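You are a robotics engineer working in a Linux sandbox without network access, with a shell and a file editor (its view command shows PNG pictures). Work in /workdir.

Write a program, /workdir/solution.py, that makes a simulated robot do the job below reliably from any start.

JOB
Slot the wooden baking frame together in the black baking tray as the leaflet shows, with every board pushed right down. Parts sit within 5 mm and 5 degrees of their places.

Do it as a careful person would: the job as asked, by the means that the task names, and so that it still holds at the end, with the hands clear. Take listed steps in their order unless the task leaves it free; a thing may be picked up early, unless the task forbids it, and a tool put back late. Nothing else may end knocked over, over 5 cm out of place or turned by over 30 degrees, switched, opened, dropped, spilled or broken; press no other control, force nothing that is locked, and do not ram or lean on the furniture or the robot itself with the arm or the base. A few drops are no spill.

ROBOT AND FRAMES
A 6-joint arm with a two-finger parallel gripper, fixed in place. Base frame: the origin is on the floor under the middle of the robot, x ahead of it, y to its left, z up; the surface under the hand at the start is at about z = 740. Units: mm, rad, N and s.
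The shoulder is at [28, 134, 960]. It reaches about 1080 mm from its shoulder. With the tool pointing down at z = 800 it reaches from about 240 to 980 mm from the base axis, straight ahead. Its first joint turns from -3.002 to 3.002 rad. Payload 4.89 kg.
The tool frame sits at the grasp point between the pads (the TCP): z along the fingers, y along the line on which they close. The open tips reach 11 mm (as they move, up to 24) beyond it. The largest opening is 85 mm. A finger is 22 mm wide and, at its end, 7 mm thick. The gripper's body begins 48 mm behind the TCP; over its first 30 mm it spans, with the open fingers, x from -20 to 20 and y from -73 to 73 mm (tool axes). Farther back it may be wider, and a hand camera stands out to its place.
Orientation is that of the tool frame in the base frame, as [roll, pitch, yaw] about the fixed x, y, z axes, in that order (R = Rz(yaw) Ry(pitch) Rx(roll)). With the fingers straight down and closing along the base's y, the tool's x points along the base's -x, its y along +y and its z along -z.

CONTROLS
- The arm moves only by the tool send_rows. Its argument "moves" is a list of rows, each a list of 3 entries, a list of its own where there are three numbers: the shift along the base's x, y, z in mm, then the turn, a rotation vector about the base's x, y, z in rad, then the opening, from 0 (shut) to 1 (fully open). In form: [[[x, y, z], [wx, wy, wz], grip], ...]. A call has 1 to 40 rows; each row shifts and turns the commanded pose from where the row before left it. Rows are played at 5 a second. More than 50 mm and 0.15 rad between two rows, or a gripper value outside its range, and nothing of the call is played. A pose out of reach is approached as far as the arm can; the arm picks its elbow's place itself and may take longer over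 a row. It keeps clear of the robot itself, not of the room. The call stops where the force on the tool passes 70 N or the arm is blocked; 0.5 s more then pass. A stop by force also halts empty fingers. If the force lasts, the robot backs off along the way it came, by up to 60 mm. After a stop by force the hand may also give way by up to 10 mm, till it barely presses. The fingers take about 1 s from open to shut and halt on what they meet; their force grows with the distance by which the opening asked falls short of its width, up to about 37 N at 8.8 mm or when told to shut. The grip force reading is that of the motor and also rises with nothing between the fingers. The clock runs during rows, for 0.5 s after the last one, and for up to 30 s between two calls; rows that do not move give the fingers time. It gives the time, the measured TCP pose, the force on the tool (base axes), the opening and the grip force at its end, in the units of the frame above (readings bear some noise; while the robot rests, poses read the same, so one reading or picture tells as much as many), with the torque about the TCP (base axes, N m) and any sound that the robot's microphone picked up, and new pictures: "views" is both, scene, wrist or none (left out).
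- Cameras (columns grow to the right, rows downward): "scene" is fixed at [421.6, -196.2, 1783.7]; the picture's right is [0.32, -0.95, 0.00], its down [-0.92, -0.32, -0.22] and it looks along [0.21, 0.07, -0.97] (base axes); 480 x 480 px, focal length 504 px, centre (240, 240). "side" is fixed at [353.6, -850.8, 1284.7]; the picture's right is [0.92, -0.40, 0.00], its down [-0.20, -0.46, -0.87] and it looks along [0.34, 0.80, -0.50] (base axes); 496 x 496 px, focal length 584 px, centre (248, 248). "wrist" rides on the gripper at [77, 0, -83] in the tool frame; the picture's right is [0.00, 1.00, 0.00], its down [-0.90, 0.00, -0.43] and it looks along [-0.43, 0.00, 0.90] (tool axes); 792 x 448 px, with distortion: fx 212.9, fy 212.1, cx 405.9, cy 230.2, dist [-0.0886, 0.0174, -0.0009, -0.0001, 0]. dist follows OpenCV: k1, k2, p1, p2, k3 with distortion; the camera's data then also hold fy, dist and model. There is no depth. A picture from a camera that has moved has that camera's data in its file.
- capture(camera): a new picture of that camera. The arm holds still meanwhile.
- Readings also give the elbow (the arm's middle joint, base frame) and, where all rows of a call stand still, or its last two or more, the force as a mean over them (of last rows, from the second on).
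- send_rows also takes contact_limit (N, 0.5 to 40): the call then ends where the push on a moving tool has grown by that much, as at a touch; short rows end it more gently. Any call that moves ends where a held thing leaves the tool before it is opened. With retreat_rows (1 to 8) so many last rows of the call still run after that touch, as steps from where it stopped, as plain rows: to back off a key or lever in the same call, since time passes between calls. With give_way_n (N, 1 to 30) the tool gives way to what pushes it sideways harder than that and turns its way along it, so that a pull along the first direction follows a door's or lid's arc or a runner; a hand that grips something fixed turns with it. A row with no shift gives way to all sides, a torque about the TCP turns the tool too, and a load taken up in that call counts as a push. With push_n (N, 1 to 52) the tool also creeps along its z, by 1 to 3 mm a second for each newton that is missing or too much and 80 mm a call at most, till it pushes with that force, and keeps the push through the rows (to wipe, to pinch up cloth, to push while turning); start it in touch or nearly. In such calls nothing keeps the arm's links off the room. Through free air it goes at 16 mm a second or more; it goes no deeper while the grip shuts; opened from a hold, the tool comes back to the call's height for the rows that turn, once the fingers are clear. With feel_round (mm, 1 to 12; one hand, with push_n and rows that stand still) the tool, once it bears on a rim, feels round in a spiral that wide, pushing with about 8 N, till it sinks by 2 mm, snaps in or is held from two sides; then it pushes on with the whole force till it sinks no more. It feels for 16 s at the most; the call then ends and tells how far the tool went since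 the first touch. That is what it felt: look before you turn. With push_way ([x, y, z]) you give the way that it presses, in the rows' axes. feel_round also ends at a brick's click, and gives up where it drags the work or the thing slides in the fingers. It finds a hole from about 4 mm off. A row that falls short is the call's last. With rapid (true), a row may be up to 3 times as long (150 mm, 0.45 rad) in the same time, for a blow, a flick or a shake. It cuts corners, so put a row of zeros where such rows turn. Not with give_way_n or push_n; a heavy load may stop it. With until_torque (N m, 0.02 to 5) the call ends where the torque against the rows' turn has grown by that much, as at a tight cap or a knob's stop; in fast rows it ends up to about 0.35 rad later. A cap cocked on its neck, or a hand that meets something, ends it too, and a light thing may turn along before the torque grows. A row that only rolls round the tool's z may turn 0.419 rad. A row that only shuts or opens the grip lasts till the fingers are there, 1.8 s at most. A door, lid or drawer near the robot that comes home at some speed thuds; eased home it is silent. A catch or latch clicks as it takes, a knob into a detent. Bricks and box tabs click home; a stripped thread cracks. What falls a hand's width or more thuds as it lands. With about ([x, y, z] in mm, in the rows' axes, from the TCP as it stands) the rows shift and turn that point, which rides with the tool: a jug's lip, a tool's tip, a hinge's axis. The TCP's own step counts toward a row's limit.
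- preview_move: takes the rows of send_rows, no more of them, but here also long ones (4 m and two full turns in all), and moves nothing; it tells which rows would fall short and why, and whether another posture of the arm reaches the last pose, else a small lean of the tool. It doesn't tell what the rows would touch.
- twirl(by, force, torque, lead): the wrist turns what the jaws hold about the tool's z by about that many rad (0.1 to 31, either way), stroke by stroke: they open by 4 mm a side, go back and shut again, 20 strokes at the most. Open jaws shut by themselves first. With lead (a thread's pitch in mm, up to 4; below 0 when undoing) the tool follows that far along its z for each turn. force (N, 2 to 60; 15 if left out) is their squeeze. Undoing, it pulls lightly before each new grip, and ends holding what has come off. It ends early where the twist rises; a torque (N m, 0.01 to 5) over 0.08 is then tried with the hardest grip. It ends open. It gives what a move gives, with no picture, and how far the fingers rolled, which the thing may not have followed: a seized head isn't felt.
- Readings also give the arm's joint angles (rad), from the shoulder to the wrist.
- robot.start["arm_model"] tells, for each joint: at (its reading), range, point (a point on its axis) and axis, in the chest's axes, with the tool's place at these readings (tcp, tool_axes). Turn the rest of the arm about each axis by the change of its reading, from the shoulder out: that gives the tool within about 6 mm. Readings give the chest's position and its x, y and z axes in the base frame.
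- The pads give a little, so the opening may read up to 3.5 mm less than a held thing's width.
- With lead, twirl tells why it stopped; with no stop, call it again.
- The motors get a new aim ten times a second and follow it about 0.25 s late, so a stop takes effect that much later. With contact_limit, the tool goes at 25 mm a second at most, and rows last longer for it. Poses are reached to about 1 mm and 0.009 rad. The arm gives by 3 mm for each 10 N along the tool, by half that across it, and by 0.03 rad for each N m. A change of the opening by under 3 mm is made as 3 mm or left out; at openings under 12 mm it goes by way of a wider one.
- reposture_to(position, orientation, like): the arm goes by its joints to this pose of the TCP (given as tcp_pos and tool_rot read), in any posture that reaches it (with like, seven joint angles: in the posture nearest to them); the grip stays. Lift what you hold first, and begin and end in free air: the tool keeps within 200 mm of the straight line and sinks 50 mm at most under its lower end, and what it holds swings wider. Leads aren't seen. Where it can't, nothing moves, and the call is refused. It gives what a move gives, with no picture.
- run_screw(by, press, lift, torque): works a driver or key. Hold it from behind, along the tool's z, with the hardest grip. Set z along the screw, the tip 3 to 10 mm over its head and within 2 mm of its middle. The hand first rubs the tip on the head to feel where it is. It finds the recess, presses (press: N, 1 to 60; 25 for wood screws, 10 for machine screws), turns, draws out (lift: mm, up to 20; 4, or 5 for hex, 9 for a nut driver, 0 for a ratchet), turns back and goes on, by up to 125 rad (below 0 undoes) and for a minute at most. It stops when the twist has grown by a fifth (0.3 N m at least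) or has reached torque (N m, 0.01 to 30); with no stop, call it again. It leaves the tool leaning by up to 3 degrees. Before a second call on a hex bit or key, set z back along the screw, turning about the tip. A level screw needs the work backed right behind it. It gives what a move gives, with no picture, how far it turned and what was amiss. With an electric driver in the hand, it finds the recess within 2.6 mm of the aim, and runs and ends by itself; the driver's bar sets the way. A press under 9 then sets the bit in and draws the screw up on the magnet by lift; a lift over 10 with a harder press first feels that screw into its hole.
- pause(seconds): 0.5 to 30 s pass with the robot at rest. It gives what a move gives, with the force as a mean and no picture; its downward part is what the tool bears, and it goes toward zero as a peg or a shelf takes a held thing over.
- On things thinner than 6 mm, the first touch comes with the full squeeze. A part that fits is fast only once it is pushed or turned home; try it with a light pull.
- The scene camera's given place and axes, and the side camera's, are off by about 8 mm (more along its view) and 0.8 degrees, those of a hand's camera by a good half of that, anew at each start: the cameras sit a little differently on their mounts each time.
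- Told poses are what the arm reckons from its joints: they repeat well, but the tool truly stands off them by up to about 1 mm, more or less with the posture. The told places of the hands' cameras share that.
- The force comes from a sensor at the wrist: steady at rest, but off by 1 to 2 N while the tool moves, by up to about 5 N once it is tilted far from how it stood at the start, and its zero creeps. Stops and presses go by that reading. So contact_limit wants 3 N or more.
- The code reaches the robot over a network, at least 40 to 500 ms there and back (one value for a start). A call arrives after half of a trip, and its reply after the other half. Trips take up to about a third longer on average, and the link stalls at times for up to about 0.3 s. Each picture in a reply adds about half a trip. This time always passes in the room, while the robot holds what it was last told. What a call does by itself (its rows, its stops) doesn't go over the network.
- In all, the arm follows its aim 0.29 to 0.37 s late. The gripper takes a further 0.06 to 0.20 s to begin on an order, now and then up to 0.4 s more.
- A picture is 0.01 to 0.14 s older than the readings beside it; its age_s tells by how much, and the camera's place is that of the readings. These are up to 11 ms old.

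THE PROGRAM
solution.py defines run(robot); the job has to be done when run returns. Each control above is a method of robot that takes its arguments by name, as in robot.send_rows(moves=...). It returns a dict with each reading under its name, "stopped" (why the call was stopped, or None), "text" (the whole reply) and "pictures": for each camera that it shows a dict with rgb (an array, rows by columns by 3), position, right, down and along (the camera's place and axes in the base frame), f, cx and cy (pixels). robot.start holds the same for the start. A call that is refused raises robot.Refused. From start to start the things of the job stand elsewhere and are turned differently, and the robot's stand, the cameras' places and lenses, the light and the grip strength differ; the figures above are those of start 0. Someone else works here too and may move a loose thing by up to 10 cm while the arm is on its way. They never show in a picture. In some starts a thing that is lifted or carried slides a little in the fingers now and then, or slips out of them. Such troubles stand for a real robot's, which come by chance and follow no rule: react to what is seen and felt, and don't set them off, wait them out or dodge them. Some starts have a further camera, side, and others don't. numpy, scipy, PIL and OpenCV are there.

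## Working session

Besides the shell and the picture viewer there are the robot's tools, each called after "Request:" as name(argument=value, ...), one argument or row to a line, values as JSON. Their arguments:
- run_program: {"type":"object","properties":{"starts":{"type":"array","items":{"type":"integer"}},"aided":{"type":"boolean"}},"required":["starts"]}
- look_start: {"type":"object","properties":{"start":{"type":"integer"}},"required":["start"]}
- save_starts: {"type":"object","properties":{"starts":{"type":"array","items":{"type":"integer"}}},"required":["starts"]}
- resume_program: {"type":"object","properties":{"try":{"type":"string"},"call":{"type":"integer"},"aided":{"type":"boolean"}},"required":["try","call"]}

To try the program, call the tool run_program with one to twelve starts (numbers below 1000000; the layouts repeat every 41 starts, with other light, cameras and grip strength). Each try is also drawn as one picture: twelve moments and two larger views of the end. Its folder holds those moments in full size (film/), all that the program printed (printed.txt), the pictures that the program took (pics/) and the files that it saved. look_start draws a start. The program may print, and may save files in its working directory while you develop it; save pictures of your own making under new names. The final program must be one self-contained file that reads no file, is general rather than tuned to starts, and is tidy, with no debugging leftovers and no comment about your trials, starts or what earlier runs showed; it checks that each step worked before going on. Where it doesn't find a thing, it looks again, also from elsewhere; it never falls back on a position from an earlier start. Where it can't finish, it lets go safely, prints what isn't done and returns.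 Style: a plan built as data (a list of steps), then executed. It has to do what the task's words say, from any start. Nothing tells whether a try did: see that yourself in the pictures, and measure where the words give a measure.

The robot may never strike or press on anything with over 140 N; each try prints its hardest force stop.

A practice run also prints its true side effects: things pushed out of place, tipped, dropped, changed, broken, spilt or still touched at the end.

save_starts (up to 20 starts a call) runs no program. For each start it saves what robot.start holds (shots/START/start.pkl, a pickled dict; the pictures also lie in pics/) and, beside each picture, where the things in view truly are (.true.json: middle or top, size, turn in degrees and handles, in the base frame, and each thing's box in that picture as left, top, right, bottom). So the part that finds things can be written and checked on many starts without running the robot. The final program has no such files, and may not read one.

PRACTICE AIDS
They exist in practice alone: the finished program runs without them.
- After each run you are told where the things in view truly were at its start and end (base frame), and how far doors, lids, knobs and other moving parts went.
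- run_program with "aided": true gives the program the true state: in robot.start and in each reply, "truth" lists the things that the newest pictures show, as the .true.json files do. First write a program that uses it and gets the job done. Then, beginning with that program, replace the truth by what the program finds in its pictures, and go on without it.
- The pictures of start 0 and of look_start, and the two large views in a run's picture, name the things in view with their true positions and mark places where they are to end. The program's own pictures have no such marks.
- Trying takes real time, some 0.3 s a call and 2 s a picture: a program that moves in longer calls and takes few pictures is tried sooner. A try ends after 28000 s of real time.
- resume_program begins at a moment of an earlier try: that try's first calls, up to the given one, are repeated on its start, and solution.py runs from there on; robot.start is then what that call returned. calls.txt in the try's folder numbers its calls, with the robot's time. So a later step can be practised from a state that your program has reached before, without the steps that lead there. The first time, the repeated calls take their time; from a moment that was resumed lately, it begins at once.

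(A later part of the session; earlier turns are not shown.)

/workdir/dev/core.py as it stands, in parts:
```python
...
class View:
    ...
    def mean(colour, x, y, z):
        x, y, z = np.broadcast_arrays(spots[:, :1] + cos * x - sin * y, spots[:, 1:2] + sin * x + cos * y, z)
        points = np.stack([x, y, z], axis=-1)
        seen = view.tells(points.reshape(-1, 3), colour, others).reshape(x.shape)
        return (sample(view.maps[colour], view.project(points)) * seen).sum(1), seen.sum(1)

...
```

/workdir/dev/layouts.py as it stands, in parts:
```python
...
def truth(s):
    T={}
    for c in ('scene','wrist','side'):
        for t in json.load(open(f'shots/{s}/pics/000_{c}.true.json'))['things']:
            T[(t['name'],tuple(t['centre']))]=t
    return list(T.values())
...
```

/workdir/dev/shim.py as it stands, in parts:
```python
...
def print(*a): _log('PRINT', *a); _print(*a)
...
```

```bash
cd /workdir; cat dev/part2_job.py
```

```text
# --------------------------------------------------------------------- arm

FULL_OPENING, OPEN = 85.0, 38.0
HOVER = 41.0                       # from a grip back to where the open tips clear the board
SEATED_Z = TRAY_FLOOR + HEIGHT / 2
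TRAVEL_Z = 895.0                   # a carried board clears the standing ones
GRASP_REACH, LOOK_REACH = 905.0, 890.0    # from the first joint's axis, fingers down
CAMERA_OUT, WRIST_BACK = 77.0, 242.0
TIPS, FINGER_HALF = 23.0, 11.0     # how far nearly shut tips reach beyond the TCP; half their width
TIPPING_LEAN = np.radians(30)
PARK = level(300, 250, 1030) @ DOWN
HAND = np.array([(i * x, j * y, z) for i in (-1, 0, 1) for j in (-1, 0, 1)
                 for x, y, z in ((11, 23, 20), (11, 23, 5), (16, 40, -15), (20, 55, -35), (40, 50, -80))]
                + [(x, y, -65) for x in (55, 77, 100) for y in (-25, 25)], float)


class Mishap(Exception):
    """A step went wrong in a way that another try may mend."""


class Arm:
    def __init__(self, robot):
        self.robot = robot
        self.read(robot.start)
        self.aim, self.opening = self.pose, min(self.width, FULL_OPENING)
        self.axis = (np.array(robot.start["chest position"]) + robot.start["arm_model"]["point"][0])[:2]

    def read(self, reply):
        self.pose = pose(reply["tcp_pos"], Rotation.from_euler("xyz", reply["tool_rot"]).as_rotvec())
        self.width = reply["width"]

    def radius(self, frame):
        return np.linalg.norm(frame[:2, 3] - self.axis)

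    def within(self, frame, reach):
        """The frame, drawn in towards the arm if it is farther out than reach."""
        inward = unit(self.axis - frame[:2, 3]) * max(0.0, self.radius(frame) - reach)
        return pose((*inward, 0)) @ frame

    def play(self, rows, **options):
        """Send rows of (shift, turn); gives why they were stopped, if they were."""
        moves = [[list(map(float, shift)), list(map(float, turn)), self.opening / FULL_OPENING]
                 for shift, turn in rows]
        for first in range(0, len(moves), 40):
            reply = self.robot.send_rows(moves=moves[first:first + 40], **options)
            self.read(reply)
            if reply["stopped"]:
                self.aim = self.pose
                return reply["stopped"]
        return None

    def move(self, *path, step=40.0, rest=1, **options):
        """Go through the poses in straight lines, at most step mm a row."""
        rows = []
        for goal in path:
            shift, turn = goal[:3, 3] - self.aim[:3, 3], turn_of(goal @ inv(self.aim))
            count = int(np.ceil(max(np.linalg.norm(shift) / step, np.linalg.norm(turn) / 0.14) - 1e-3))
            shares = [0.5, *[1.0] * (count - 1), 0.5] if count > 2 else [1.0] * count
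            rows += [(shift * share / sum(shares), turn * share / sum(shares)) for share in shares]
            self.aim = goal
        stopped = self.play(rows + [(np.zeros(3), np.zeros(3))] * rest, **options)
        if np.linalg.norm(self.pose[:3, 3] - self.aim[:3, 3]) > 15:
            self.aim = self.pose
        return stopped

    def trim(self, goal):
        """Take out what is left of the error after a move to the goal."""
        for _ in range(3):
            shift, turn = goal[:3, 3] - self.pose[:3, 3], turn_of(goal @ inv(self.pose))
            if np.linalg.norm(shift) > 10:
                raise Mishap("the arm does not get to its place")
            shift = np.where(np.abs(shift) > 0.6, shift, 0)
            turn = np.where(np.abs(turn) > 0.005, turn, 0)
            if not shift.any() and not turn.any():
                break
            self.play([(shift, turn), (np.zeros(3), np.zeros(3))])
        self.aim = goal

    def grip(self, opening):
        self.opening = opening
        self.move(rest=4)

    def view(self, mount):
        picture = self.robot.capture(camera="wrist")["pictures"]["wrist"]
        return View(picture, mount, self.pose, self.width)


def backed(tool, by):
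    return tool @ pose((0, 0, -by))


def tooth(shape):
    """The width of the wood between a board's end and its outer slot."""
    return shape.half[0] - (END_X if shape is LONG else RAIL_Y) - THICK_SLOT / 2


def tooth_pinch(shape, end, lean):
    """The tool's pose, in a board's frame, that takes the tooth at one end from the board's +y side.

    One finger goes into the outer slot. The hand leans towards the board's top edge, where its camera is.
    """
    up = 1 if shape is LONG else -1
    sin, cos = np.sin(lean), np.cos(lean)
    depth = min(2 * shape.half[1] - 1.5, 12.5 if shape is LONG else 9) - FINGER_HALF * abs(sin)
    from_root = (FINGER_HALF + 3 + depth * max(0.0, -up * sin)) / cos
    tips = np.eye(4)
    tips[:3, :3] = np.column_stack([(0, -sin, cos), (-1, 0, 0), (0, -cos, -sin)])
    tips[:3, 3] = end * (shape.half[0] - tooth(shape) / 2), shape.half[1] - depth, up * from_root
    return backed(tips, TIPS)


def clearance(tool, things):
    """How far the hand stays from the things."""
    points = apply(tool, HAND)
    return min(((np.abs(apply(inv(thing.pose), points)) - thing.shape.half).max(1).min() for thing in things),
               default=np.inf)


def bare_patch(view, board, axis, near, left):
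    """The best place in the view to lay the board and tip it up, as its pose and the end to take.

    The table is known to reach from x = near onwards and up to y = left; axis is the arm's first joint.
    """
    shape, length = board.shape, board.shape.half[0]
    itself = np.array([[-shape.half - 12, shape.half + 12]])
    cells = grid((near + 150, left - 100, TABLE), (520, 680, 0), (4, 4, 1))
    pixels = view.project(cells)[None, :].reshape(261, -1, 2)
    own = hidden_by(itself, board.pose, view.camera[:3, 3], view.beyond(cells)).reshape(pixels.shape[:2])
    plain = cv2.erode(view.maps["bare"] * (1 - view.maps["edge"]), np.ones((3, 3)))
    rough, filled, wooden = (sample(image, pixels) * ~own
                             for image in (1 - plain, 1 - view.maps["bare"], view.maps["wood"]))
    spots = grid((near + 180, left - 100, 0), (160, 320, 0), (16, 16, 1))

    def share(image, points):
        return sample(image, (points[None, :, 1::-1] + spots[:, None, 1::-1] - cells[0, 1::-1]) / 4).mean(1)

    def radius(point):
        return np.linalg.norm(spots[:, :2] + point[:2] - axis, axis=1)

    best, least = None, 1.0
    for yaw in np.arange(0, 2 * np.pi, np.pi / 12):
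        flat = level(0, 0, 0, yaw) @ resting(shape, TABLE, np.pi / 2)
        bed = apply(flat, grid((0, 0, 0), (length + 16, 0, 48), (8, 1, 8)))
        for end in (-1, 1):
            tool = level(0, 0, 0, yaw) @ tooth_pinch(shape, end, TIPPING_LEAN)
            wrist = backed(tool, WRIST_BACK)[:3, 3]
            outward = (spots[:, :2] + wrist[:2] - axis) @ tool[:2, 2] / radius(wrist)
            close = apply(flat, grid((end * (length - 10), 0, -10), (56, 0, 96), (8, 1, 8)))
            wide = apply(flat, grid((end * (length - 10), 0, -60), (80, 0, 224), (16, 1, 16)))
            cost = (20 * (share(rough, bed) + share(wooden, wide)) + 3 * share(filled, close)
                    + 0.3 * share(filled, wide) + 0.2 * np.abs(outward + 0.15) + radius(wrist) / 5000)
            cost[(spots[:, 0] + bed[:, 0].min() < near - 16) | (spots[:, 1] + wrist[1] > left + 260)
                 | (radius(wrist) > 870 - 100 * np.maximum(-outward, 0)) | (radius(tool[:3, 3]) > 880)
                 | (radius(np.zeros(2)) > 880) | ((outward > 0.3) & (spots[:, 0] + wrist[0] > near - 60))] = np.inf
            if cost.min() < least:
                best, least = (pose(spots[cost.argmin()]) @ flat, end), cost.min()
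    bare_patch.cost = least
    return best


# --------------------------------------------------------------------- job

@dataclass(frozen=True)
class Place:
    """Where a board belongs, from the tray's middle."""
    shape: Shape
    x: float
    y: float

    def on(self, tray_pose):
        yaw = 0 if self.shape is LONG else np.pi / 2
        return at_height(tray_pose @ level(self.x, self.y, 0, yaw), SEATED_Z)


TRAY_REST = resting(TRAY, TABLE)
LOOKALIKES = {LONG: (LONG,), END: (END, DIVIDER), DIVIDER: (END, DIVIDER)}
CALIBRATION_VIEWS = [(0, 50, 900, -1.7), (-60, -50, 980, -0.6), (-10, 0, 860, 0.5), (-30, -50, 900, 1.7)]


class Job:
    def __init__(self, robot):
        self.robot, self.arm = robot, Arm(robot)
        self.mount = np.eye(4)
        self.scene_error = np.zeros(3)
        self.tray = None
        self.table = None          # low and high corner of the stretch that is sure to be table
        self.loose = []            # boards still to be put in, as last seen; the freshest first
        self.frame = {}            # place -> board in the tray
        self.held = None           # board in the hand, with its pose in the tool frame
        self.held_width = 0.0
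        self.drawn = np.zeros(3)   # how far the stand has been drawn from its place
        self.jams = 0              # of the board in the hand
        self.bad_pinches = []

    # ---- getting about

    def in_front(self, frame, margin):
        """The frame, drawn back so far that what lies within the margin keeps off the leaflet."""
        limit = 800.0
        if self.tray:
            limit = max(520.0, self.tray.pose[0, 3] + np.abs(self.tray.pose[0, :3]) @ TRAY.half + 30 - margin)
        return pose((min(0, limit - frame[0, 3]), 0, 0)) @ frame

    def go(self, goal):
        """Travel above everything to the goal."""
        arm = self.arm
        z = max(TRAVEL_Z, min(goal[2, 3], arm.aim[2, 3]))
        start = at_height(arm.aim, max(arm.aim[2, 3], z))
        end = at_height(goal, max(goal[2, 3], z))
        path = [start, end, goal]
        turn = yaw_of(end @ DOWN) - yaw_of(start @ DOWN)
        if apart(start, end) > 120 or abs(turn) > 0.3:
            swing = self.held.shape.half[0] + np.linalg.norm(self.held.pose[:2, 3]) if self.held else 40
            a, b = self.in_front(start, swing), self.in_front(end, swing)
            half_way = level(*(a[:3, 3] + b[:3, 3]) / 2, yaw_of(start @ DOWN) + turn / 2) @ DOWN
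            path[1:1] = [a, half_way, b]
        stopped = arm.move(*path, step=32.0 if self.held else 45.0)
        if self.held:
            self.check_hold()
        if stopped:
            raise Mishap(f"the arm was stopped on its way ({stopped})")

    def handy(self, frame):
        """The frame or its half turn, whichever suits the wrist better."""
        yaw = np.clip(yaw_of(self.arm.aim @ DOWN), -0.3, 0.3)
        return facing(frame, yaw)

    def look_down(self, frame, z):
        """A picture with the hand camera over the frame's origin."""
        tool = self.in_front(at_height(upright(frame) @ pose((CAMERA_OUT, 0, 0)), z), 0) @ DOWN
        self.go(self.arm.within(tool, LOOK_REACH - 0.3 * max(0, z - 900)))
        return self.arm.view(self.mount)

    # ---- finding things

    def find_things(self):
        """Clear the fixed camera's view, and find the tray and what look like loose boards in it."""
        self.go(PARK)
        view = View(self.robot.capture(camera="scene")["pictures"]["scene"])
        view.camera = pose(self.scene_error) @ view.camera
        if self.tray is None or self.tray.score == 0:
            trays = survey(view, TRAY, TRAY_REST, 1)
            if not trays or trays[0].score < 0.4:
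                raise Mishap("the tray is not to be seen")
            self.move_tray(trays[0])
        self.loose = []
        for roll, slack in ((0, STANDING), (np.pi / 2, FALLEN)):
            for shape in (LONG, END):
                known = [self.tray, *self.frame.values(), *self.loose]
                left = 2 * len(LOOKALIKES[shape]) - sum(thing.shape in LOOKALIKES[shape] for thing in known)
                found = survey(view, shape, resting(shape, STAND_TOP, roll), left + 1, known) if left > 0 else []
                self.loose += [Thing(shape, thing.pose, slack) for thing in found
                               if thing.score > (0.35 if roll else 0.8)]

    def move_tray(self, seen):
        """Note the tray's new place; the boards in it have gone along."""
        if self.tray:
            seen.pose = facing(seen.pose, yaw_of(self.tray.pose))
            for thing in self.frame.values():
                thing.pose = seen.pose @ inv(self.tray.pose) @ thing.pose
        self.tray, seen.slack = seen, ON_TABLE

    def calibrate(self):
        """Measure the tray from four sides, and with it how the hand camera sits on its mount."""
        if self.tray.score == 0:
            self.find_things()
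        rough, views, spots = self.tray, [], []
        for dx, dy, z, yaw in CALIBRATION_VIEWS:
            x, y = self.tray.pose[:2, 3]
            views.append(self.look_down(level(x + dx, y + dy, 0, yaw), z))
            guesses = [at_height(self.tray.pose, TRAY_REST[2, 3] + rise) for rise in (0, 10, -10, 20, -20)]
            seen = next((thing for guess in guesses for thing in trays_near(views[-1], guess)), None)
            if seen is None:
                self.tray.score = 0
                raise Mishap("the hand camera does not find the tray")
            self.tray = seen
            spots.append(seen.pose[:2, 3])
        self.tray.pose = level(*np.mean(spots, axis=0), 0, yaw_of(self.tray.pose)) @ TRAY_REST
        fit(views, [self.tray], calibrate=True, reaches=(16, 12, 8, 6, 4, 2.5, 2, 1.5))
        if self.tray.score < 0.7:
            self.tray.score = 0
            raise Mishap("the views of the tray do not agree")
        self.mount = inv(views[0].told) @ views[0].camera
        error = self.tray.pose[:3, 3] - rough.pose[:3, 3]
        if np.linalg.norm(error) < 50:
            self.scene_error += error
            for thing in self.loose:
                thing.pose = pose(error) @ thing.pose
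        outlines = np.vstack([apply(thing.pose, thing.shape.points) for thing in (self.tray, *self.loose)])
        self.table = outlines[:, :2].min(0), outlines[:, :2].max(0)

    def find(self, shape):
        """Look for a loose board where such boards were last seen, and then all over the table."""
        kinds = LOOKALIKES[shape]
        for afresh in (False, True):
            if afresh:
                self.find_things()
            for hint in [thing for thing in self.loose if thing.shape in kinds]:
                if hint not in self.loose:
                    continue
                group = [thing for thing in self.loose if thing.shape in kinds and apart(thing.pose, hint.pose) < 210]
                middle = np.mean([thing.pose[:2, 3] for thing in group], axis=0)
                view = self.look_down(self.handy(level(*middle, 0, yaw_of(hint.pose))), 960)
                seen = sight_standing(view, kinds, middle, [self.tray, *self.frame.values()])
                self.loose = seen + [thing for thing in self.loose if thing not in group]
                standing = [thing for thing in seen if thing.shape is shape]
                if hint.slack == FALLEN or not standing:
                    fallen = self.find_fallen(view, shape, hint.pose[:2, 3])
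                    if fallen:
                        self.loose.insert(0, fallen)
                        return fallen
                if standing:
                    return max(standing, key=lambda thing: self.arm.radius(thing.pose))
        raise Mishap(f"no {shape.name} is to be found")

    def find_fallen(self, view, shape, middle):
        """If the view shows more wood near the middle than is known, look at that from two more places."""
        others = [*self.frame.values(), *(thing for thing in self.loose if thing.score)]
        guesses = maybe_fallen(view, shape, middle, others)
        if not guesses:
            return None
        across = self.handy(upright(guesses[0].pose) @ level(0, 0, 0, np.pi / 2))
        views = [self.look_down(across @ pose((0, side, 0)), 900) for side in (-60, 60)]
        return sight_fallen([view, *views], guesses, others)

    def measure_frame(self, view, others=()):
        """Find the tray and the boards in it anew."""
        boards = list(self.frame.values())
        before = self.tray.pose
        fit([view], [self.tray], [*boards, *others], reaches=(6, 4, 2.5, 2))
        if self.tray.score < 0.6:
            self.tray.pose = before
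            for seen in trays_near(view, before, others):
                fit([view], [seen], others)
                if seen.score > 0.55:
                    self.move_tray(seen)
                    break
            else:
                self.tray.score = 0
                raise Mishap("the tray is not where it was")
        if boards:
            fit([view], boards, [self.tray, *others], reaches=(6, 4, 2.5, 2, 1.5))

    def measure_held(self, view):
        """See how the board lies between the fingers."""
        thing = sight_held(view, self.held.shape, list(self.frame.values()))
        if thing is None:
            self.jams += 2
            raise Mishap(f"the hold on the {self.held.shape.name} is not clear")
        self.held.pose = inv(view.tool) @ thing.pose
        return thing

    def free_patch(self, board):
        """Where the board can lie on bare table, and the end at which the hand has room to tip it up."""
        (near, _), (_, left) = self.table
        view = self.look_down(level(near, left - 50, 0), 1150)
        patch = bare_patch(view, board, self.arm.axis, near, left)
        if patch is None:
            raise Mishap("there is no bare patch of table")
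        return patch

    # ---- taking boards and letting go

    def close_on(self, board, tool, width):
        """Go in along the fingers from above the tool pose, and shut them on wood of that width."""
        arm, name = self.arm, board.shape.name
        arm.move(backed(tool, HOVER))
        arm.trim(backed(tool, HOVER))
        arm.move(tool, step=5.0, contact_limit=6)
        if np.linalg.norm(arm.pose[:3, 3] - tool[:3, 3]) > 3:
            arm.move(backed(tool, HOVER), step=10.0)
            raise Mishap(f"the fingers met something above the {name}")
        opening = arm.opening
        arm.grip(0)
        if abs(arm.width - width) > 2.5:
            arm.grip(opening)
            arm.move(backed(tool, HOVER), step=10.0)
            raise Mishap(f"the fingers did not close on the {name}")
        self.held_width = arm.width

    def grasp(self, board):
        """Take a standing board by the middle of its top, after a last look from close by."""
        board.pose = self.handy(board.pose)
        self.arm.opening = OPEN
        self.go(backed(board.pose @ inv(HOLD), HOVER))
        view = self.arm.view(self.mount)
        others = [thing for thing in (*self.frame.values(), *self.loose) if thing is not board and thing.score]
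        seen = Thing(board.shape, board.pose, SEATED)
        fit([view], [seen], others)
        if not fit_lengthwise(view, seen, others, 20) or seen.score < 0.5:
            raise Mishap(f"the {board.shape.name} is not under the hand")
        board.pose = seen.pose
        self.close_on(board, board.pose @ inv(HOLD), 2 * board.shape.half[1])

    def lift(self, board, in_hand):
        self.loose.remove(board)
        self.held, self.jams = Thing(board.shape, in_hand), 0
        self.arm.move(lifted(self.arm.aim, 25), step=10.0, rest=0)
        self.check_hold()

    def check_hold(self):
        if abs(self.arm.width - self.held_width) > 4:
            name = self.held.shape.name
            self.let_go(FALLEN)
            raise Mishap(f"the {name} has slipped out of the fingers")

    def lower(self, z):
        """Bring the held board down till it touches, with the TCP at about the height z."""
        arm = self.arm
        if not arm.move(at_height(arm.aim, min(z + 6, arm.aim[2, 3])), step=5.0, contact_limit=6):
            arm.move(at_height(arm.aim, z - 3), step=1.5, contact_limit=4)
        self.check_hold()

    def let_go(self, slack):
        """Open the fingers, draw them back and note where the board was left."""
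        board = Thing(self.held.shape, self.arm.pose @ self.held.pose, slack)
        self.loose.insert(0, board)
        self.held = None
        self.arm.grip(self.held_width + 8 if self.held_width > 17 else OPEN)
        self.arm.move(backed(self.arm.aim, HOVER), step=10.0)
        return board

    def set_aside(self):
        """Stand the held board on a bare patch of the table."""
        flat, _ = self.free_patch(Thing(self.held.shape, pose()))
        tool = self.handy(at_height(upright(flat), TABLE + HEIGHT / 2)) @ inv(self.held.pose)
        self.go(lifted(tool, 40))
        self.lower(tool[2, 3])
        self.let_go(STANDING)

    # ---- boards that have fallen over

    def lay_flat(self, board, flat):
        """Take a fallen board by an end tooth, in the way that leaves most room, and lay it down at flat."""
        arm, shape = self.arm, board.shape
        if board.pose[2, 1] < 0:
            board.pose = board.pose @ level(0, 0, 0, np.pi)
        others = [thing for thing in (*self.frame.values(), *self.loose) if thing is not board]

        def merit(pinch):
            tool = board.pose @ pinch
            tried = sum(np.linalg.norm(tool[:3, 3] - bad) < 15 for bad in self.bad_pinches)
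            return (min(clearance(tool, others), 12) - 20 * (1 + tool[2, 2]) - 6 * tried
                    - max(0.0, arm.radius(backed(tool, WRIST_BACK)) - GRASP_REACH + 15)
                    - max(0.0, arm.radius(backed(flat @ pinch, WRIST_BACK)) - GRASP_REACH + 15)
                    - 10 * max(0.0, abs(yaw_of(tool @ DOWN)) - 1.8))

        pinch = max((tooth_pinch(shape, end, lean) @ level(0, 0, 0, turn) for end in (-1, 1)
                     for lean in np.radians([0, -15, 15, -30, 30]) for turn in (0, np.pi)), key=merit)
        self.bad_pinches.append((board.pose @ pinch)[:3, 3])
        self.pinch(board, pinch)
        self.bad_pinches.clear()
        self.go(lifted(flat @ pinch, 40))
        self.lower((flat @ pinch)[2, 3] + 3)
        return self.let_go(FALLEN)

    def pinch(self, board, pinch):
        self.arm.opening = tooth(board.shape) + 8
        self.go(backed(board.pose @ pinch, HOVER))
        self.close_on(board, board.pose @ pinch, tooth(board.shape))
        self.lift(board, inv(pinch))

    def stand_up(self, fallen):
        """Move a fallen board to a bare patch, take it with a leaning hand and tip it onto its edge."""
        arm, shape = self.arm, fallen.shape
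        flat, end = self.free_patch(fallen)
        board = self.lay_flat(fallen, flat)
        seen = Thing(shape, flat, (30, 0.02, 30, 1e-4, 0.3, 1e-4))
        view = self.look_down(self.handy(flat @ pose(turn=(-np.pi / 2, 0, 0)) @ level(0, 0, 0, np.pi / 2)), 900)
        fit([view], [seen], reaches=(16, 12, 8, 6, 4, 2.5, 2, 1.5))
        if seen.score < 0.6:
            raise Mishap(f"the {shape.name} does not lie where it was put")
        board.pose = seen.pose
        pinch = tooth_pinch(shape, end, TIPPING_LEAN)
        self.pinch(board, pinch)
        middle = at_height(upright(board.pose), TABLE + HEIGHT / 2)
        arm.move(*(lifted(middle, 12) @ pose(turn=(roll, 0, 0)) @ pinch for roll in np.radians([60, 30, 0])), step=8.0)
        self.check_hold()
        self.lower((middle @ pinch)[2, 3] + 2)
        self.let_go(STANDING)

    # ---- fetching boards from their stands

    def draw_in(self, far):
        """Bring a board into reach by drawing its stand along with the nearest board in it."""
        arm = self.arm
        mates = [thing for thing in self.loose if thing.score and apart(thing.pose, far.pose) < 220
                 and abs(apply(inv(far.pose), thing.pose[:3, 3])[0]) < 40]
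        handle = min(mates, key=lambda thing: arm.radius(thing.pose))
        normal = far.pose[:3, 1] * np.sign(far.pose[:2, 1] @ (arm.axis - far.pose[:2, 3]))
        ways = [way for way in range(200) if arm.radius(pose(way * normal) @ far.pose) < GRASP_REACH - 3]
        if not ways or arm.radius(handle.pose) > GRASP_REACH:
            raise Mishap(f"the {far.shape.name} is out of reach")
        self.grasp(handle)
        shift = self.slide((ways[0] + 2) * normal)
        arm.grip(OPEN)
        self.drawn += shift
        for thing in mates:
            thing.pose = pose(shift) @ thing.pose

    def slide(self, shift):
        start = self.arm.pose[:3, 3]
        self.arm.move(pose(shift * [1, 1, 0]) @ self.arm.aim, step=5.0, contact_limit=8)
        return (self.arm.pose[:3, 3] - start) * [1, 1, 0]

    def fetch(self, shape):
        self.arm.opening = OPEN
        board = self.find(shape)
        if board.pose[2, 2] < 0.8:
            self.stand_up(board)
            self.arm.opening = OPEN
            board = self.find(shape)
            if board.pose[2, 2] < 0.8:
                raise Mishap(f"the {shape.name} does not stand")
        if self.arm.radius(board.pose) > GRASP_REACH:
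            self.draw_in(board)
        self.grasp(board)
        if self.drawn.any() and len(self.frame) == 5:
            self.slide(-self.drawn)
            self.drawn = np.zeros(3)
        self.lift(board, HOLD)

    # ---- building the frame

    def seat(self, place):
        """Where the board has to go, given the long boards that stand already."""
        rails = [(p, thing) for p, thing in self.frame.items() if p.shape is LONG and p != place]
        if not rails:
            return place.on(self.tray.pose)
        yaw = yaw_of(self.tray.pose)
        if place.shape is LONG:
            other, rail = rails[0]
            middle = apply(facing(rail.pose, yaw), np.array([0, place.y - other.y, 0]))
            return level(*middle[:2], SEATED_Z, yaw_of(rail.pose))
        a, b = (apply(facing(rail.pose, yaw), np.array([place.x, 0, 0])) for _, rail in rails)
        return level(*(a + b)[:2] / 2, SEATED_Z, np.arctan2(*(b - a)[1::-1]))

    def put_down(self, place):
        """Line the held board up over its place, push it right down and let go."""
        arm = self.arm
        seat = self.handy(self.seat(place))
        back = -35 if place.shape is LONG else 0
        self.go(at_height(seat @ pose((back, 0, 0)), TRAVEL_Z) @ DOWN)
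        view = arm.view(self.mount)
        self.measure_frame(view, [self.measure_held(view)])
        nudge = (0, 2, -2)[self.jams % 3] * self.tray.pose[:3, 0]
        seat = pose(nudge) @ facing(self.seat(place), yaw_of(seat))
        clear = 20 if place.shape is LONG else HEIGHT + 8
        above = lifted(seat @ inv(self.held.pose), clear)
        arm.move(at_height(above, max(above[2, 3], TRAVEL_Z - 10)), above, step=20.0)
        self.check_hold()
        self.measure_held(arm.view(self.mount))
        tool = seat @ inv(self.held.pose)
        above = lifted(tool, clear)
        arm.move(above)
        arm.trim(above)
        if arm.move(lifted(tool, 5), step=4.0, contact_limit=6):
            arm.move(lifted(tool, 5), step=3.0, contact_limit=14)
        if arm.pose[2, 3] - tool[2, 3] < 12:
            arm.move(lifted(tool, -8), step=1.5, contact_limit=10)
        self.check_hold()
        if arm.pose[2, 3] - tool[2, 3] > (4.5 if place.shape is LONG else 8):
            self.jams += 1
            arm.move(at_height(arm.aim, above[2, 3]), step=6.0)
            raise Mishap(f"the {place.shape.name} does not go right down")
        arm.grip(OPEN)
        self.frame[place] = Thing(place.shape, seat, SEATED)
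        self.held = None

    def inspect(self):
        across = self.handy(self.tray.pose @ level(0, 0, 0, np.pi / 2))
        self.measure_frame(self.look_down(across @ pose((-25, 0, 0)), 900))

    def put_in(self, shape, x, y):
        place = Place(shape, x, y)
        if self.held and self.held_width > 17:
            self.lower(TABLE + TIPS + 5)
            self.let_go(FALLEN)
        if self.held and self.jams > 2:
            self.set_aside()
        if self.tray.score == 0:
            self.find_things()
        if place not in self.frame:
            if not self.held:
                self.fetch(shape)
            self.put_down(place)
        self.inspect()

    def leave(self):
        self.go(at_height(self.arm.aim, 950))


PLAN = [
    ("find the parts", Job.find_things),
    ("measure the tray", Job.calibrate),
    ("stand the first long board in the tray", Job.put_in, LONG, 0, RAIL_Y),
    ("stand the second long board in the tray", Job.put_in, LONG, 0, -RAIL_Y),
    ("slot in the first end board", Job.put_in, END, END_X, 0),
    ("slot in the second end board", Job.put_in, END, -END_X, 0),
    ("slot in the first divider", Job.put_in, DIVIDER, DIVIDER_X, 0),
    ("slot in the second divider", Job.put_in, DIVIDER, -DIVIDER_X, 0),
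    ("take the hand away", Job.leave),
]


def run(robot):
    job = Job(robot)
    for words, step, *arguments in PLAN:
        for _ in range(5):
            try:
                step(job, *arguments)
                break
            except Mishap as mishap:
                print(f"{words}: {mishap}")
        else:
            return
```

```bash
cd /workdir; cat dev/shim.py; echo ------; cat dev/drop.py; echo ------; cat dev/t_patch.py; echo -----; cat dev/rec.py; echo ----; cat dev/lg; echo; cat dev/layouts.py; ls runs | tail -30; ls shots | wc -l
```

```text
# ======================= practice shim (not part of the final program) =======================
import pickle as _pk, traceback as _tb, time as _time
_LOG = []; _REC = []; _STD = ('time','tcp_pos','tool_rot','ft_force','mean force','moment','width','finger_force','joint angles','elbow','chest position','chest axes',"joints allow a turn about the tool's z of")
def _log(*a): _LOG.append(' '.join(str(x) for x in a))
def _fmt(M):
    return '(%.1f %.1f %.1f y%.2f p%.2f r%.2f)' % (*M[:3, 3], np.degrees(wrap(yaw_of(M), np.pi)), np.degrees(np.arcsin(np.clip(M[2, 0], -1, 1))), np.degrees(np.arcsin(np.clip(M[2, 1], -1, 1))))
class _Robot:
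    def __init__(s, r): s.r = r; s.start = r.start; s.Refused = r.Refused; s.n = 0; s.last = {}; _REC.append(('start', {}, r.start))
    def __getattr__(s, name):
        def call(**kw):
            rep = getattr(s.r, name)(**kw); s.n += 1; _REC.append((name, kw, rep))
            if name == 'capture':
                _log(f'  #{s.n} capture', kw['camera'])
                if 'truth' in rep:
                    now = sorted((t['name'][:5], *t['centre'], t['yaw'], t['tilt']) for t in rep['truth'])
                    new = [t for t in now if t not in s.last]; s.last.update({t: 1 for t in new})
                    if new: _log('     TRUTH', ' '.join('%s(%d %d %d y%d t%d)' % t for t in new))
            elif 'tcp_pos' in rep:
                mv = kw.get('moves', [[[0]*3,[0]*3,0]]); d = np.sum([m[0] for m in mv], 0)
                extra = [l for l in rep['text'].split('\n') if l.split(':')[0] not in _STD]
                _log(f"  #{s.n} t{rep['time']:.0f} n{len(mv)} d{np.round(d,1).tolist()}", {k: v for k, v in kw.items() if k != 'moves'} or '', '->', rep['tcp_pos'], 'F', np.round(rep.get('mean force', rep['ft_force']),1).tolist(), 'w', rep['width'], ('STOP ' + rep['stopped'][8:75]) if rep['stopped'] else '', [e for e in extra if not e.startswith('stopped')] or '')
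            else: _log(f'  #{s.n}', name, rep.get('text', '')[:200])
            return rep
        return call
def _th(t): return t and '%s%s%.2f' % (t.shape.name[0], _fmt(t.pose), t.score)
def _wrap(name):
    f = getattr(Job, name, None)
    if f is None: return
    def g(job, *a, **k):
        if name in ('fetch', 'put_down', 'draw_in', 'calibrate', 'stand_up', 'lay_flat', 'pinch', 'set_aside', 'lower', 'true_up'): _log('==', name, [getattr(getattr(x, 'shape', x), 'name', '') for x in a])
        r = f(job, *a, **k)
        if name == 'find_things': _log('   found', _fmt(job.tray.pose), *[_th(t) for t in job.loose])
        if name == 'calibrate': _log('   mount', job.mount[:3, 3].round(2), np.degrees(turn_of(job.mount)).round(2), 'tray', _fmt(job.tray.pose), round(job.tray.score, 2), 'scene', job.scene_error.round())
        if name == 'grasp': _log('   grasped', _fmt(a[0].pose))
        if name == 'free_patch': _log('   patch', _fmt(r[0]), np.degrees(yaw_of(r[0])).round(), r[1])
        if name == 'measure_held' and job.held: _log('   held', _fmt(inv(HOLD) @ job.held.pose), r and round(r.score, 2))
        if name == 'measure_frame': _log('   tray', _fmt(job.tray.pose), round(job.tray.score, 2), ' '.join('%s%s%.2f' % (p.shape.name[0], _fmt(inv(p.on(job.tray.pose)) @ facing(t.pose, yaw_of(p.on(job.tray.pose)))), t.score) for p, t in job.frame.items()))
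        return r
    setattr(Job, name, g)
    for i, st in enumerate(PLAN):
        if st[1] is f: PLAN[i] = (st[0], g, *st[2:])
for _n in ('find_things', 'calibrate', 'grasp', 'measure_held', 'measure_frame', 'fetch', 'put_down', 'draw_in', 'stand_up', 'lay_flat', 'pinch', 'set_aside', 'lower', 'free_patch', 'true_up'): _wrap(_n)
def _spy(name):
    f = globals()[name]
    def g(*a, **k):
        t0 = _time.process_time(); r = f(*a, **k)
        _log('  ', name, '%.1fs' % (_time.process_time() - t0), *[_th(t) for t in (r if isinstance(r, list) else [r])][:5]); return r
    globals()[name] = g
for _n in ('sight_standing', 'maybe_fallen', 'sight_fallen'): _spy(_n)
_run = run; _print = print
def print(*a): _log('PRINT', *a); _print(*a)
def run(robot):
    try: _run(_Robot(robot))
    except SystemError as e: print(e)
    except Exception: print(_tb.format_exc()[-600:])
    finally:
        if type(robot).__name__ != 'Replay':
            open('log.txt', 'w').write('\n'.join(_LOG) + '\n')
            for _, _, rep in _REC:
                for p in rep.get('pictures', {}).values():
                    if not isinstance(p['rgb'], bytes): p['rgb'] = cv2.imencode('.png', np.ascontiguousarray(p['rgb']))[1].tobytes()
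            _pk.dump(_REC, open('rec.pkl', 'wb'))
------


# practice only: drop one board on purpose, stop once it is in the frame
_lift0, _put0 = Job.lift, Job.put_in
def _lift(job, board, in_hand):
    _lift0(job, board, in_hand)
    if in_hand is HOLD and not job.dropped and job.n == job.which:
        job.dropped = True; rng = job.rng
        side = rng.choice([-1, 1]) * rng.uniform(5, 14)
        job.arm.move(lifted(job.arm.aim, rng.uniform(5, 35)) @ pose((0, side, 0), (rng.normal(0, .08), 0, rng.normal(0, .05))), step=10.)
        job.arm.grip(OPEN); job.arm.grip(0); job.check_hold()
def _put(job, shape, x, y):
    if not hasattr(job, 'rng'):
        job.rng = np.random.default_rng(int(abs(job.robot.start['tcp_pos'][0] * 10) + job.robot.start['pictures']['scene']['f'] * 1000))
        job.which = WHICH[job.rng.integers(len(WHICH))]; job.dropped = False
    job.n = len(job.frame)
    if job.n > job.which and Place(shape, x, y) not in job.frame: raise SystemError('recovered')
    _put0(job, shape, x, y)
Job.lift = _lift
PLAN[2:8] = [(st[0], _put, *st[2:]) for st in PLAN[2:8]]
WHICH = [0, 1, 2, 2, 3, 4]
------
import sys,time; sys.path.insert(0,'/workdir/dev')
from rec import *
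from core import *
from layouts import truth
pic=dec(load('016_start0')[51][2]['pictures']['wrist']); tool0,_=toolat(load('016_start0'),51)
ims=[]
for s in range(40):
    T=truth(s); things=[t for t in T if t['name'][:3] in ('bla','lon','end','thi')]
    def corners(t,z0=None):
        h=np.array(t['size'])/2
        return apply(level(*t['centre'],np.radians(t['yaw'])),np.array([[i,j,k] for i in(-1,1) for j in(-1,1) for k in(-1,1)])*h)
    P=np.vstack([corners(t) for t in things]); near,left=P[:,0].min(),P[:,1].max()
    L=[t for t in things if t['name'][0]=='l']; C_=[t for t in things if t['name'][0] in 'et']
    yl=L[0]['yaw']; stands=[dict(centre=[*np.mean([t['centre'][:2] for t in G],0),751],size=sz,yaw=G[0]['yaw']) for G,sz in((L,[200,108,22]),(C_,[100,236,22]))]
    tray=[t for t in things if t['name'][0]=='b'][0]
    out=[]
    for shape in (LONG,END):
        tool=level(near+77,left-50,1150)@DOWN; p=dict(pic); p['position']=np.array(pic['position'])+tool[:3,3]-tool0[:3,3]; p['dist']=np.zeros(5); p['f']=p['fy']=190.
        v=View(p); im=np.full((448,792,3),(120,125,100),np.uint8)
        def poly(P,c): cv2.fillConvexPoly(im,cv2.convexHull(v.project(P).astype(np.int32)),c)
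        poly(np.array([[near-20,left+200,740],[near+700,left+200,740],[near+700,-800,740],[near-20,-800,740.]]),(210,210,210))
        for t in stands: poly(corners(t),(40,70,140))
        poly(corners(tray),(40,40,45))
        for t in (C_+L if shape is LONG else C_): poly(corners(t),(190,140,90))
        poly(corners(dict(tray,centre=[*tray['centre'][:2],773],size=[320,180 if shape is END else 134,58])),(190,140,90))
        for t in T:
            if 'leaflet' in t['name']: poly(corners(dict(t,centre=[*t['centre'][:2],745],size=[420,193,10])),(190,140,90))
        p['rgb']=im; v=View(p); t0=time.time()
        r=bare_patch(v,Thing(shape,pose()),np.array([60.,0]),near,left)
        out.append('%.2f'%bare_patch.cost if r else 'NONE')
        if r:
            flat,end=r; im=draw(v,[Thing(shape,flat)]); tl=at_height(upright(flat),769)@tooth_pinch(shape,end,TIPPING_LEAN)
            a,b=v.project(np.array([[*tl[:2,3],740],[*backed(tl,242)[:2,3],740]])).astype(int); cv2.line(im,tuple(map(int,a)),tuple(map(int,b)),(0,0,255),3)
        if s in (0,4,6,11,18,21,23,35): ims.append(cv2.resize(im[:330,150:650],None,fx=.7,fy=.7,interpolation=cv2.INTER_AREA))
    print(s,*out,end=' | ')
print(time.time()-t0)
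cv2.imwrite('/workdir/dev/t.png',np.vstack([np.hstack(ims[i:i+4]) for i in range(0,16,4)]))
-----
import pickle, numpy as np, cv2, sys
sys.path.insert(0,'/workdir/dev')
import core as C
from scipy.spatial.transform import Rotation
def load(run):
    R=pickle.load(open(f'/workdir/runs/{run}/rec.pkl','rb'))
    return R
def dec(p):
    p=dict(p)
    if isinstance(p['rgb'],bytes): p['rgb']=cv2.imdecode(np.frombuffer(p['rgb'],np.uint8),cv2.IMREAD_UNCHANGED)
    return p
def toolat(R,n):
    while 'tcp_pos' not in R[n][2]: n-=1
    r=R[n][2]; return C.pose(r['tcp_pos'],Rotation.from_euler('xyz',r['tool_rot']).as_rotvec()), r['width']
def view(R,n,mount=np.eye(4)):
    pics=R[n][2]['pictures']
    if 'wrist' in pics and R[n][1].get('camera','wrist')=='wrist':
        t,w=toolat(R,n); return C.View(dec(pics['wrist']),mount,t,w)
    return C.View(dec(pics[R[n][1].get('camera','scene')]))
def draw(v,things,scale=1,img=None):
    im=np.ascontiguousarray((v.rgb if img is None else img).clip(0,255).astype(np.uint8)[...,::-1])
    im=cv2.resize(im,None,fx=scale,fy=scale,interpolation=cv2.INTER_CUBIC)
    for t in things:
        P=C.apply(t.pose,t.shape.points); P=P[v.shows(P,things)]
        for u,w in (v.project(P)+0.5)*scale-0.5: cv2.circle(im,(int(round(u)),int(round(w))),0 if scale<2 else 1,(0,255,0),-1)
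    return im
def maps(v):
    return np.stack([v.maps['wood'],v.maps['edge'],v.maps['black']],-1)*255
----
#!/bin/bash
# lg run pattern before after
grep -v " n2 d" /workdir/runs/$1/log.txt | grep -m1 -B${3:-12} -A${4:-0} -E "$2" | cut -c1-${5:-200} | sed "s/{'contact_limit': \([0-9]*\)}/cl\1/; s/the force on the tool changed.*//"

import pickle, json, numpy as np, cv2
def U(y): return np.array([np.cos(np.radians(y)),np.sin(np.radians(y))])
def truth(s):
    T={}
    for c in ('scene','wrist','side'):
        for t in json.load(open(f'shots/{s}/pics/000_{c}.true.json'))['things']:
            T[(t['name'],tuple(t['centre']))]=t
    return list(T.values())
def rect(c,y,a,b): return np.array([c+i*a*U(y)+j*b*U(y+90) for i,j in((1,1),(1,-1),(-1,-1),(-1,1))],np.float32)
def dist(A,B):
    f=lambda A,B:min(-cv2.pointPolygonTest(B,tuple(map(float,p)),True) for p in A)
    return min(f(A,B),f(B,A))
if __name__=='__main__':
  for s in range(40):
    T=truth(s); tr=[t for t in T if 'tray' in t['name']][0]; cb=[t for t in T if t['name'][0] in 'et']
    far=max(cb,key=lambda t:np.linalg.norm(np.array(t['centre'][:2])-[60,0])); c=np.mean([t['centre'][:2] for t in cb],0)
    n=U(far['yaw']+90); p=np.array(far['centre'][:2])-[60,0]; n*=np.sign(n@p)
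    d=0
    while np.linalg.norm(p-d*n)>908: d+=1
    TR=rect(np.array(tr['centre'][:2]),tr['yaw'],166,96)
    f=lambda d:min(dist(TR,rect(c-d*n,far['yaw'],90,103)),dist(TR,rect(c-d*n,far['yaw'],50,118)))
    if d: print(s,'drag',d,'gap before %.0f after %.0f'%(f(0),f(d)),'stand xmin %.0f'%rect(c-d*n,far['yaw'],50,118)[:,0].min())
013_start1
013_start15
013_start2
013_start3
013_start35
014_start10
014_start11
014_start12
014_start13
014_start4
014_start5
014_start6
014_start7
014_start8
014_start9
015_start14
015_start16
015_start17
015_start18
015_start19
015_start20
015_start21
015_start22
015_start23
015_start4
015_start5
015_start6
016_start0
016_start14
016_start5
46
```

View /workdir/dev/sheet_scene_0.png

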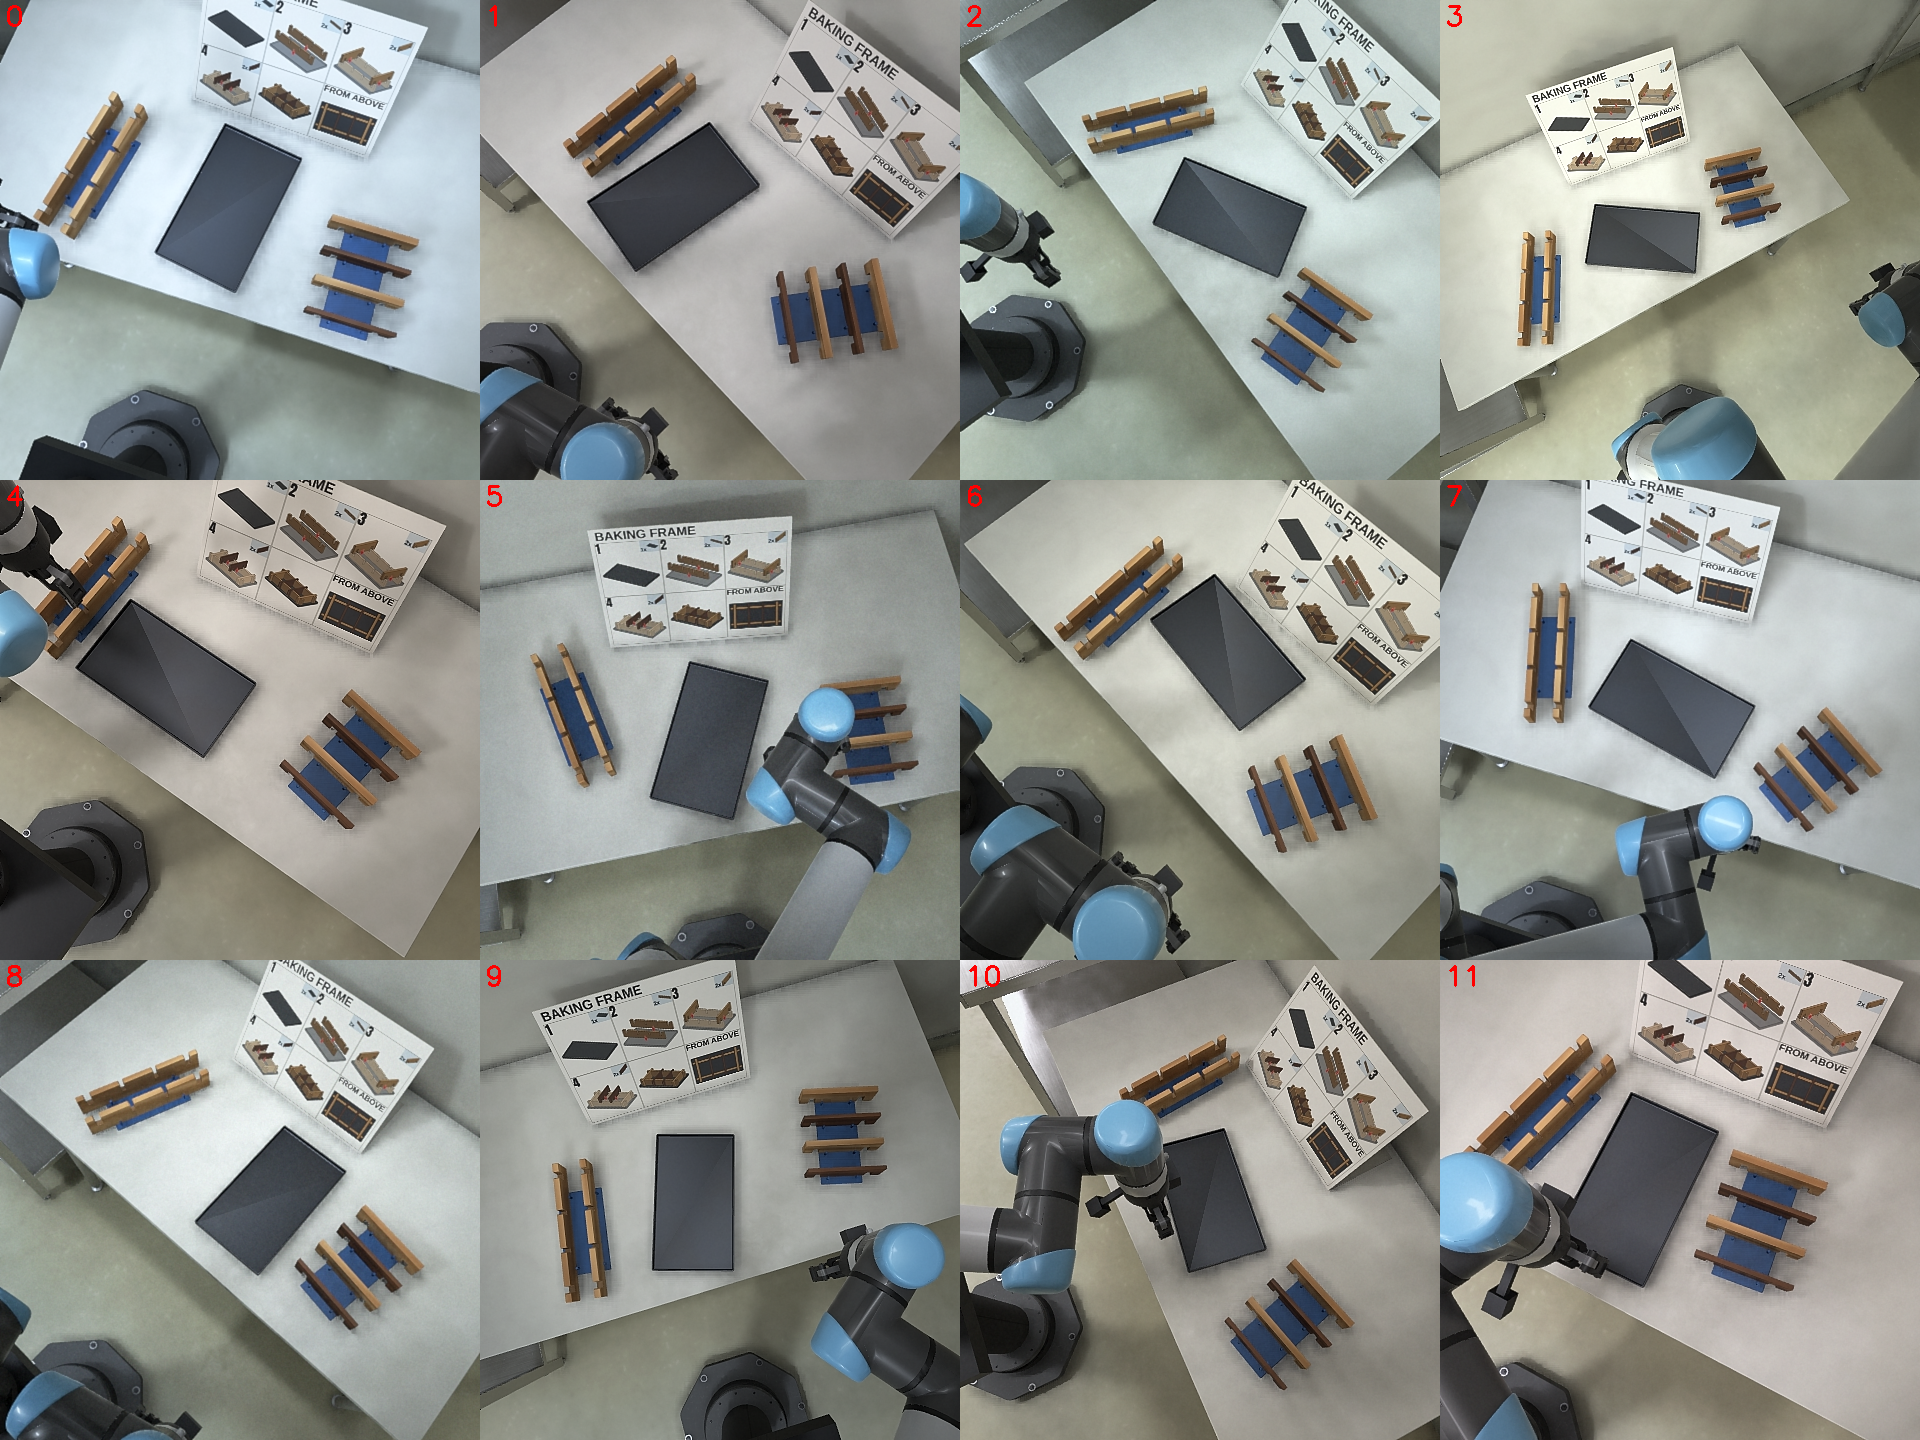

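```bash
cd /workdir; python3 - <<'E'
import sys; sys.path.insert(0,'dev')
from layouts import *
for s in range(40):
    T=truth(s); tr=[t for t in T if 'tray' in t['name']][0]; L=[t for t in T if t['name'][0]=='l' and 'leaf' not in t['name']]; cb=[t for t in T if t['name'][0] in 'et']
    c=lambda G: np.mean([t['centre'][:2] for t in G],0).round().astype(int).tolist()
    print(s,'tray',tr['centre'][:2],tr['yaw'],'long',c(L),L[0]['yaw'],'cross',c(cb),cb[0]['yaw'])
E
```

```text
0 tray [719.0, -71.0] 171.0 long [710, 234] -10.0 cross [646, -374] -90.0
1 tray [714.0, -110.0] 172.0 long [770, 84] 0.0 cross [768, -528] -126.0
2 tray [810.0, -178.0] 120.0 long [794, 138] -21.0 cross [786, -502] -73.0
3 tray [694.0, -210.0] -123.0 long [698, 126] -24.0 cross [693, -552] -104.0
4 tray [588.0, -51.0] 90.0 long [647, 196] -2.0 cross [650, -456] -100.0
5 tray [619.0, -84.0] -26.0 long [726, 208] 12.0 cross [568, -427] -94.0
6 tray [729.0, -132.0] 85.0 long [630, 116] 3.0 cross [630, -484] -113.0
7 tray [721.0, -221.0] -102.0 long [754, 87] 17.0 cross [672, -567] -124.0
8 tray [778.0, -140.0] -179.0 long [773, 272] -22.0 cross [766, -390] -100.0
9 tray [710.0, -62.0] -17.0 long [716, 212] -7.0 cross [764, -444] -104.0
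10 tray [757.0, -53.0] -99.0 long [832, 265] 8.0 cross [783, -396] -75.0
11 tray [765.0, -125.0] 1.0 long [812, 102] -15.0 cross [805, -360] -84.0
12 tray [741.0, -86.0] -91.0 long [735, 240] 26.0 cross [762, -442] -121.0
13 tray [762.0, -174.0] 26.0 long [736, 131] -14.0 cross [722, -507] -65.0
14 tray [658.0, -71.0] 159.0 long [738, 264] 12.0 cross [598, -364] -74.0
15 tray [817.0, -143.0] -94.0 long [776, 188] -5.0 cross [690, -435] -94.0
16 tray [760.0, -97.0] -97.0 long [788, 235] 4.0 cross [763, -453] -81.0
17 tray [751.0, -120.0] -143.0 long [780, 178] -9.0 cross [709, -452] -104.0
18 tray [725.0, -48.0] -105.0 long [856, 252] -1.0 cross [789, -378] -70.0
19 tray [771.0, -35.0] 13.0 long [795, 288] -22.0 cross [734, -329] -74.0
20 tray [825.0, -79.0] 35.0 long [810, 208] 6.0 cross [772, -452] -77.0
21 tray [780.0, -238.0] -177.0 long [872, 59] 2.0 cross [731, -482] -76.0
22 tray [704.0, -97.0] 137.0 long [775, 216] -9.0 cross [752, -437] -115.0
23 tray [768.0, -74.0] 135.0 long [839, 216] 0.0 cross [810, -414] -106.0
24 tray [732.0, -134.0] 126.0 long [802, 187] -1.0 cross [770, -460] -106.0
25 tray [813.0, -88.0] 160.0 long [789, 174] -9.0 cross [824, -468] -68.0
26 tray [663.0, -192.0] -93.0 long [688, 134] 7.0 cross [581, -522] -61.0
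27 tray [668.0, -32.0] -15.0 long [732, 214] 5.0 cross [733, -322] -86.0
28 tray [678.0, -194.0] -35.0 long [633, 123] -15.0 cross [787, -507] -96.0
29 tray [705.0, -224.0] -98.0 long [724, 52] -6.0 cross [675, -520] -91.0
30 tray [669.0, -83.0] 159.0 long [713, 158] 4.0 cross [697, -378] -92.0
31 tray [698.0, -135.0] -66.0 long [652, 160] -11.0 cross [685, -506] -122.0
32 tray [671.0, -170.0] 58.0 long [662, 130] 10.0 cross [745, -550] -93.0
33 tray [712.0, -9.0] 81.0 long [724, 280] 8.0 cross [718, -394] -75.0
34 tray [618.0, -200.0] 162.0 long [692, 114] -4.0 cross [670, -497] -127.0
35 tray [703.0, -209.0] -78.0 long [729, 66] -13.0 cross [760, -552] -107.0
36 tray [671.0, -77.0] -110.0 long [679, 217] 2.0 cross [798, -395] -102.0
37 tray [720.0, -53.0] 66.0 long [804, 255] 0.0 cross [840, -382] -80.0
38 tray [612.0, -187.0] 97.0 long [582, 106] -9.0 cross [705, -521] -100.0
39 tray [709.0, -51.0] -17.0 long [765, 220] 17.0 cross [691, -438] -85.0
```

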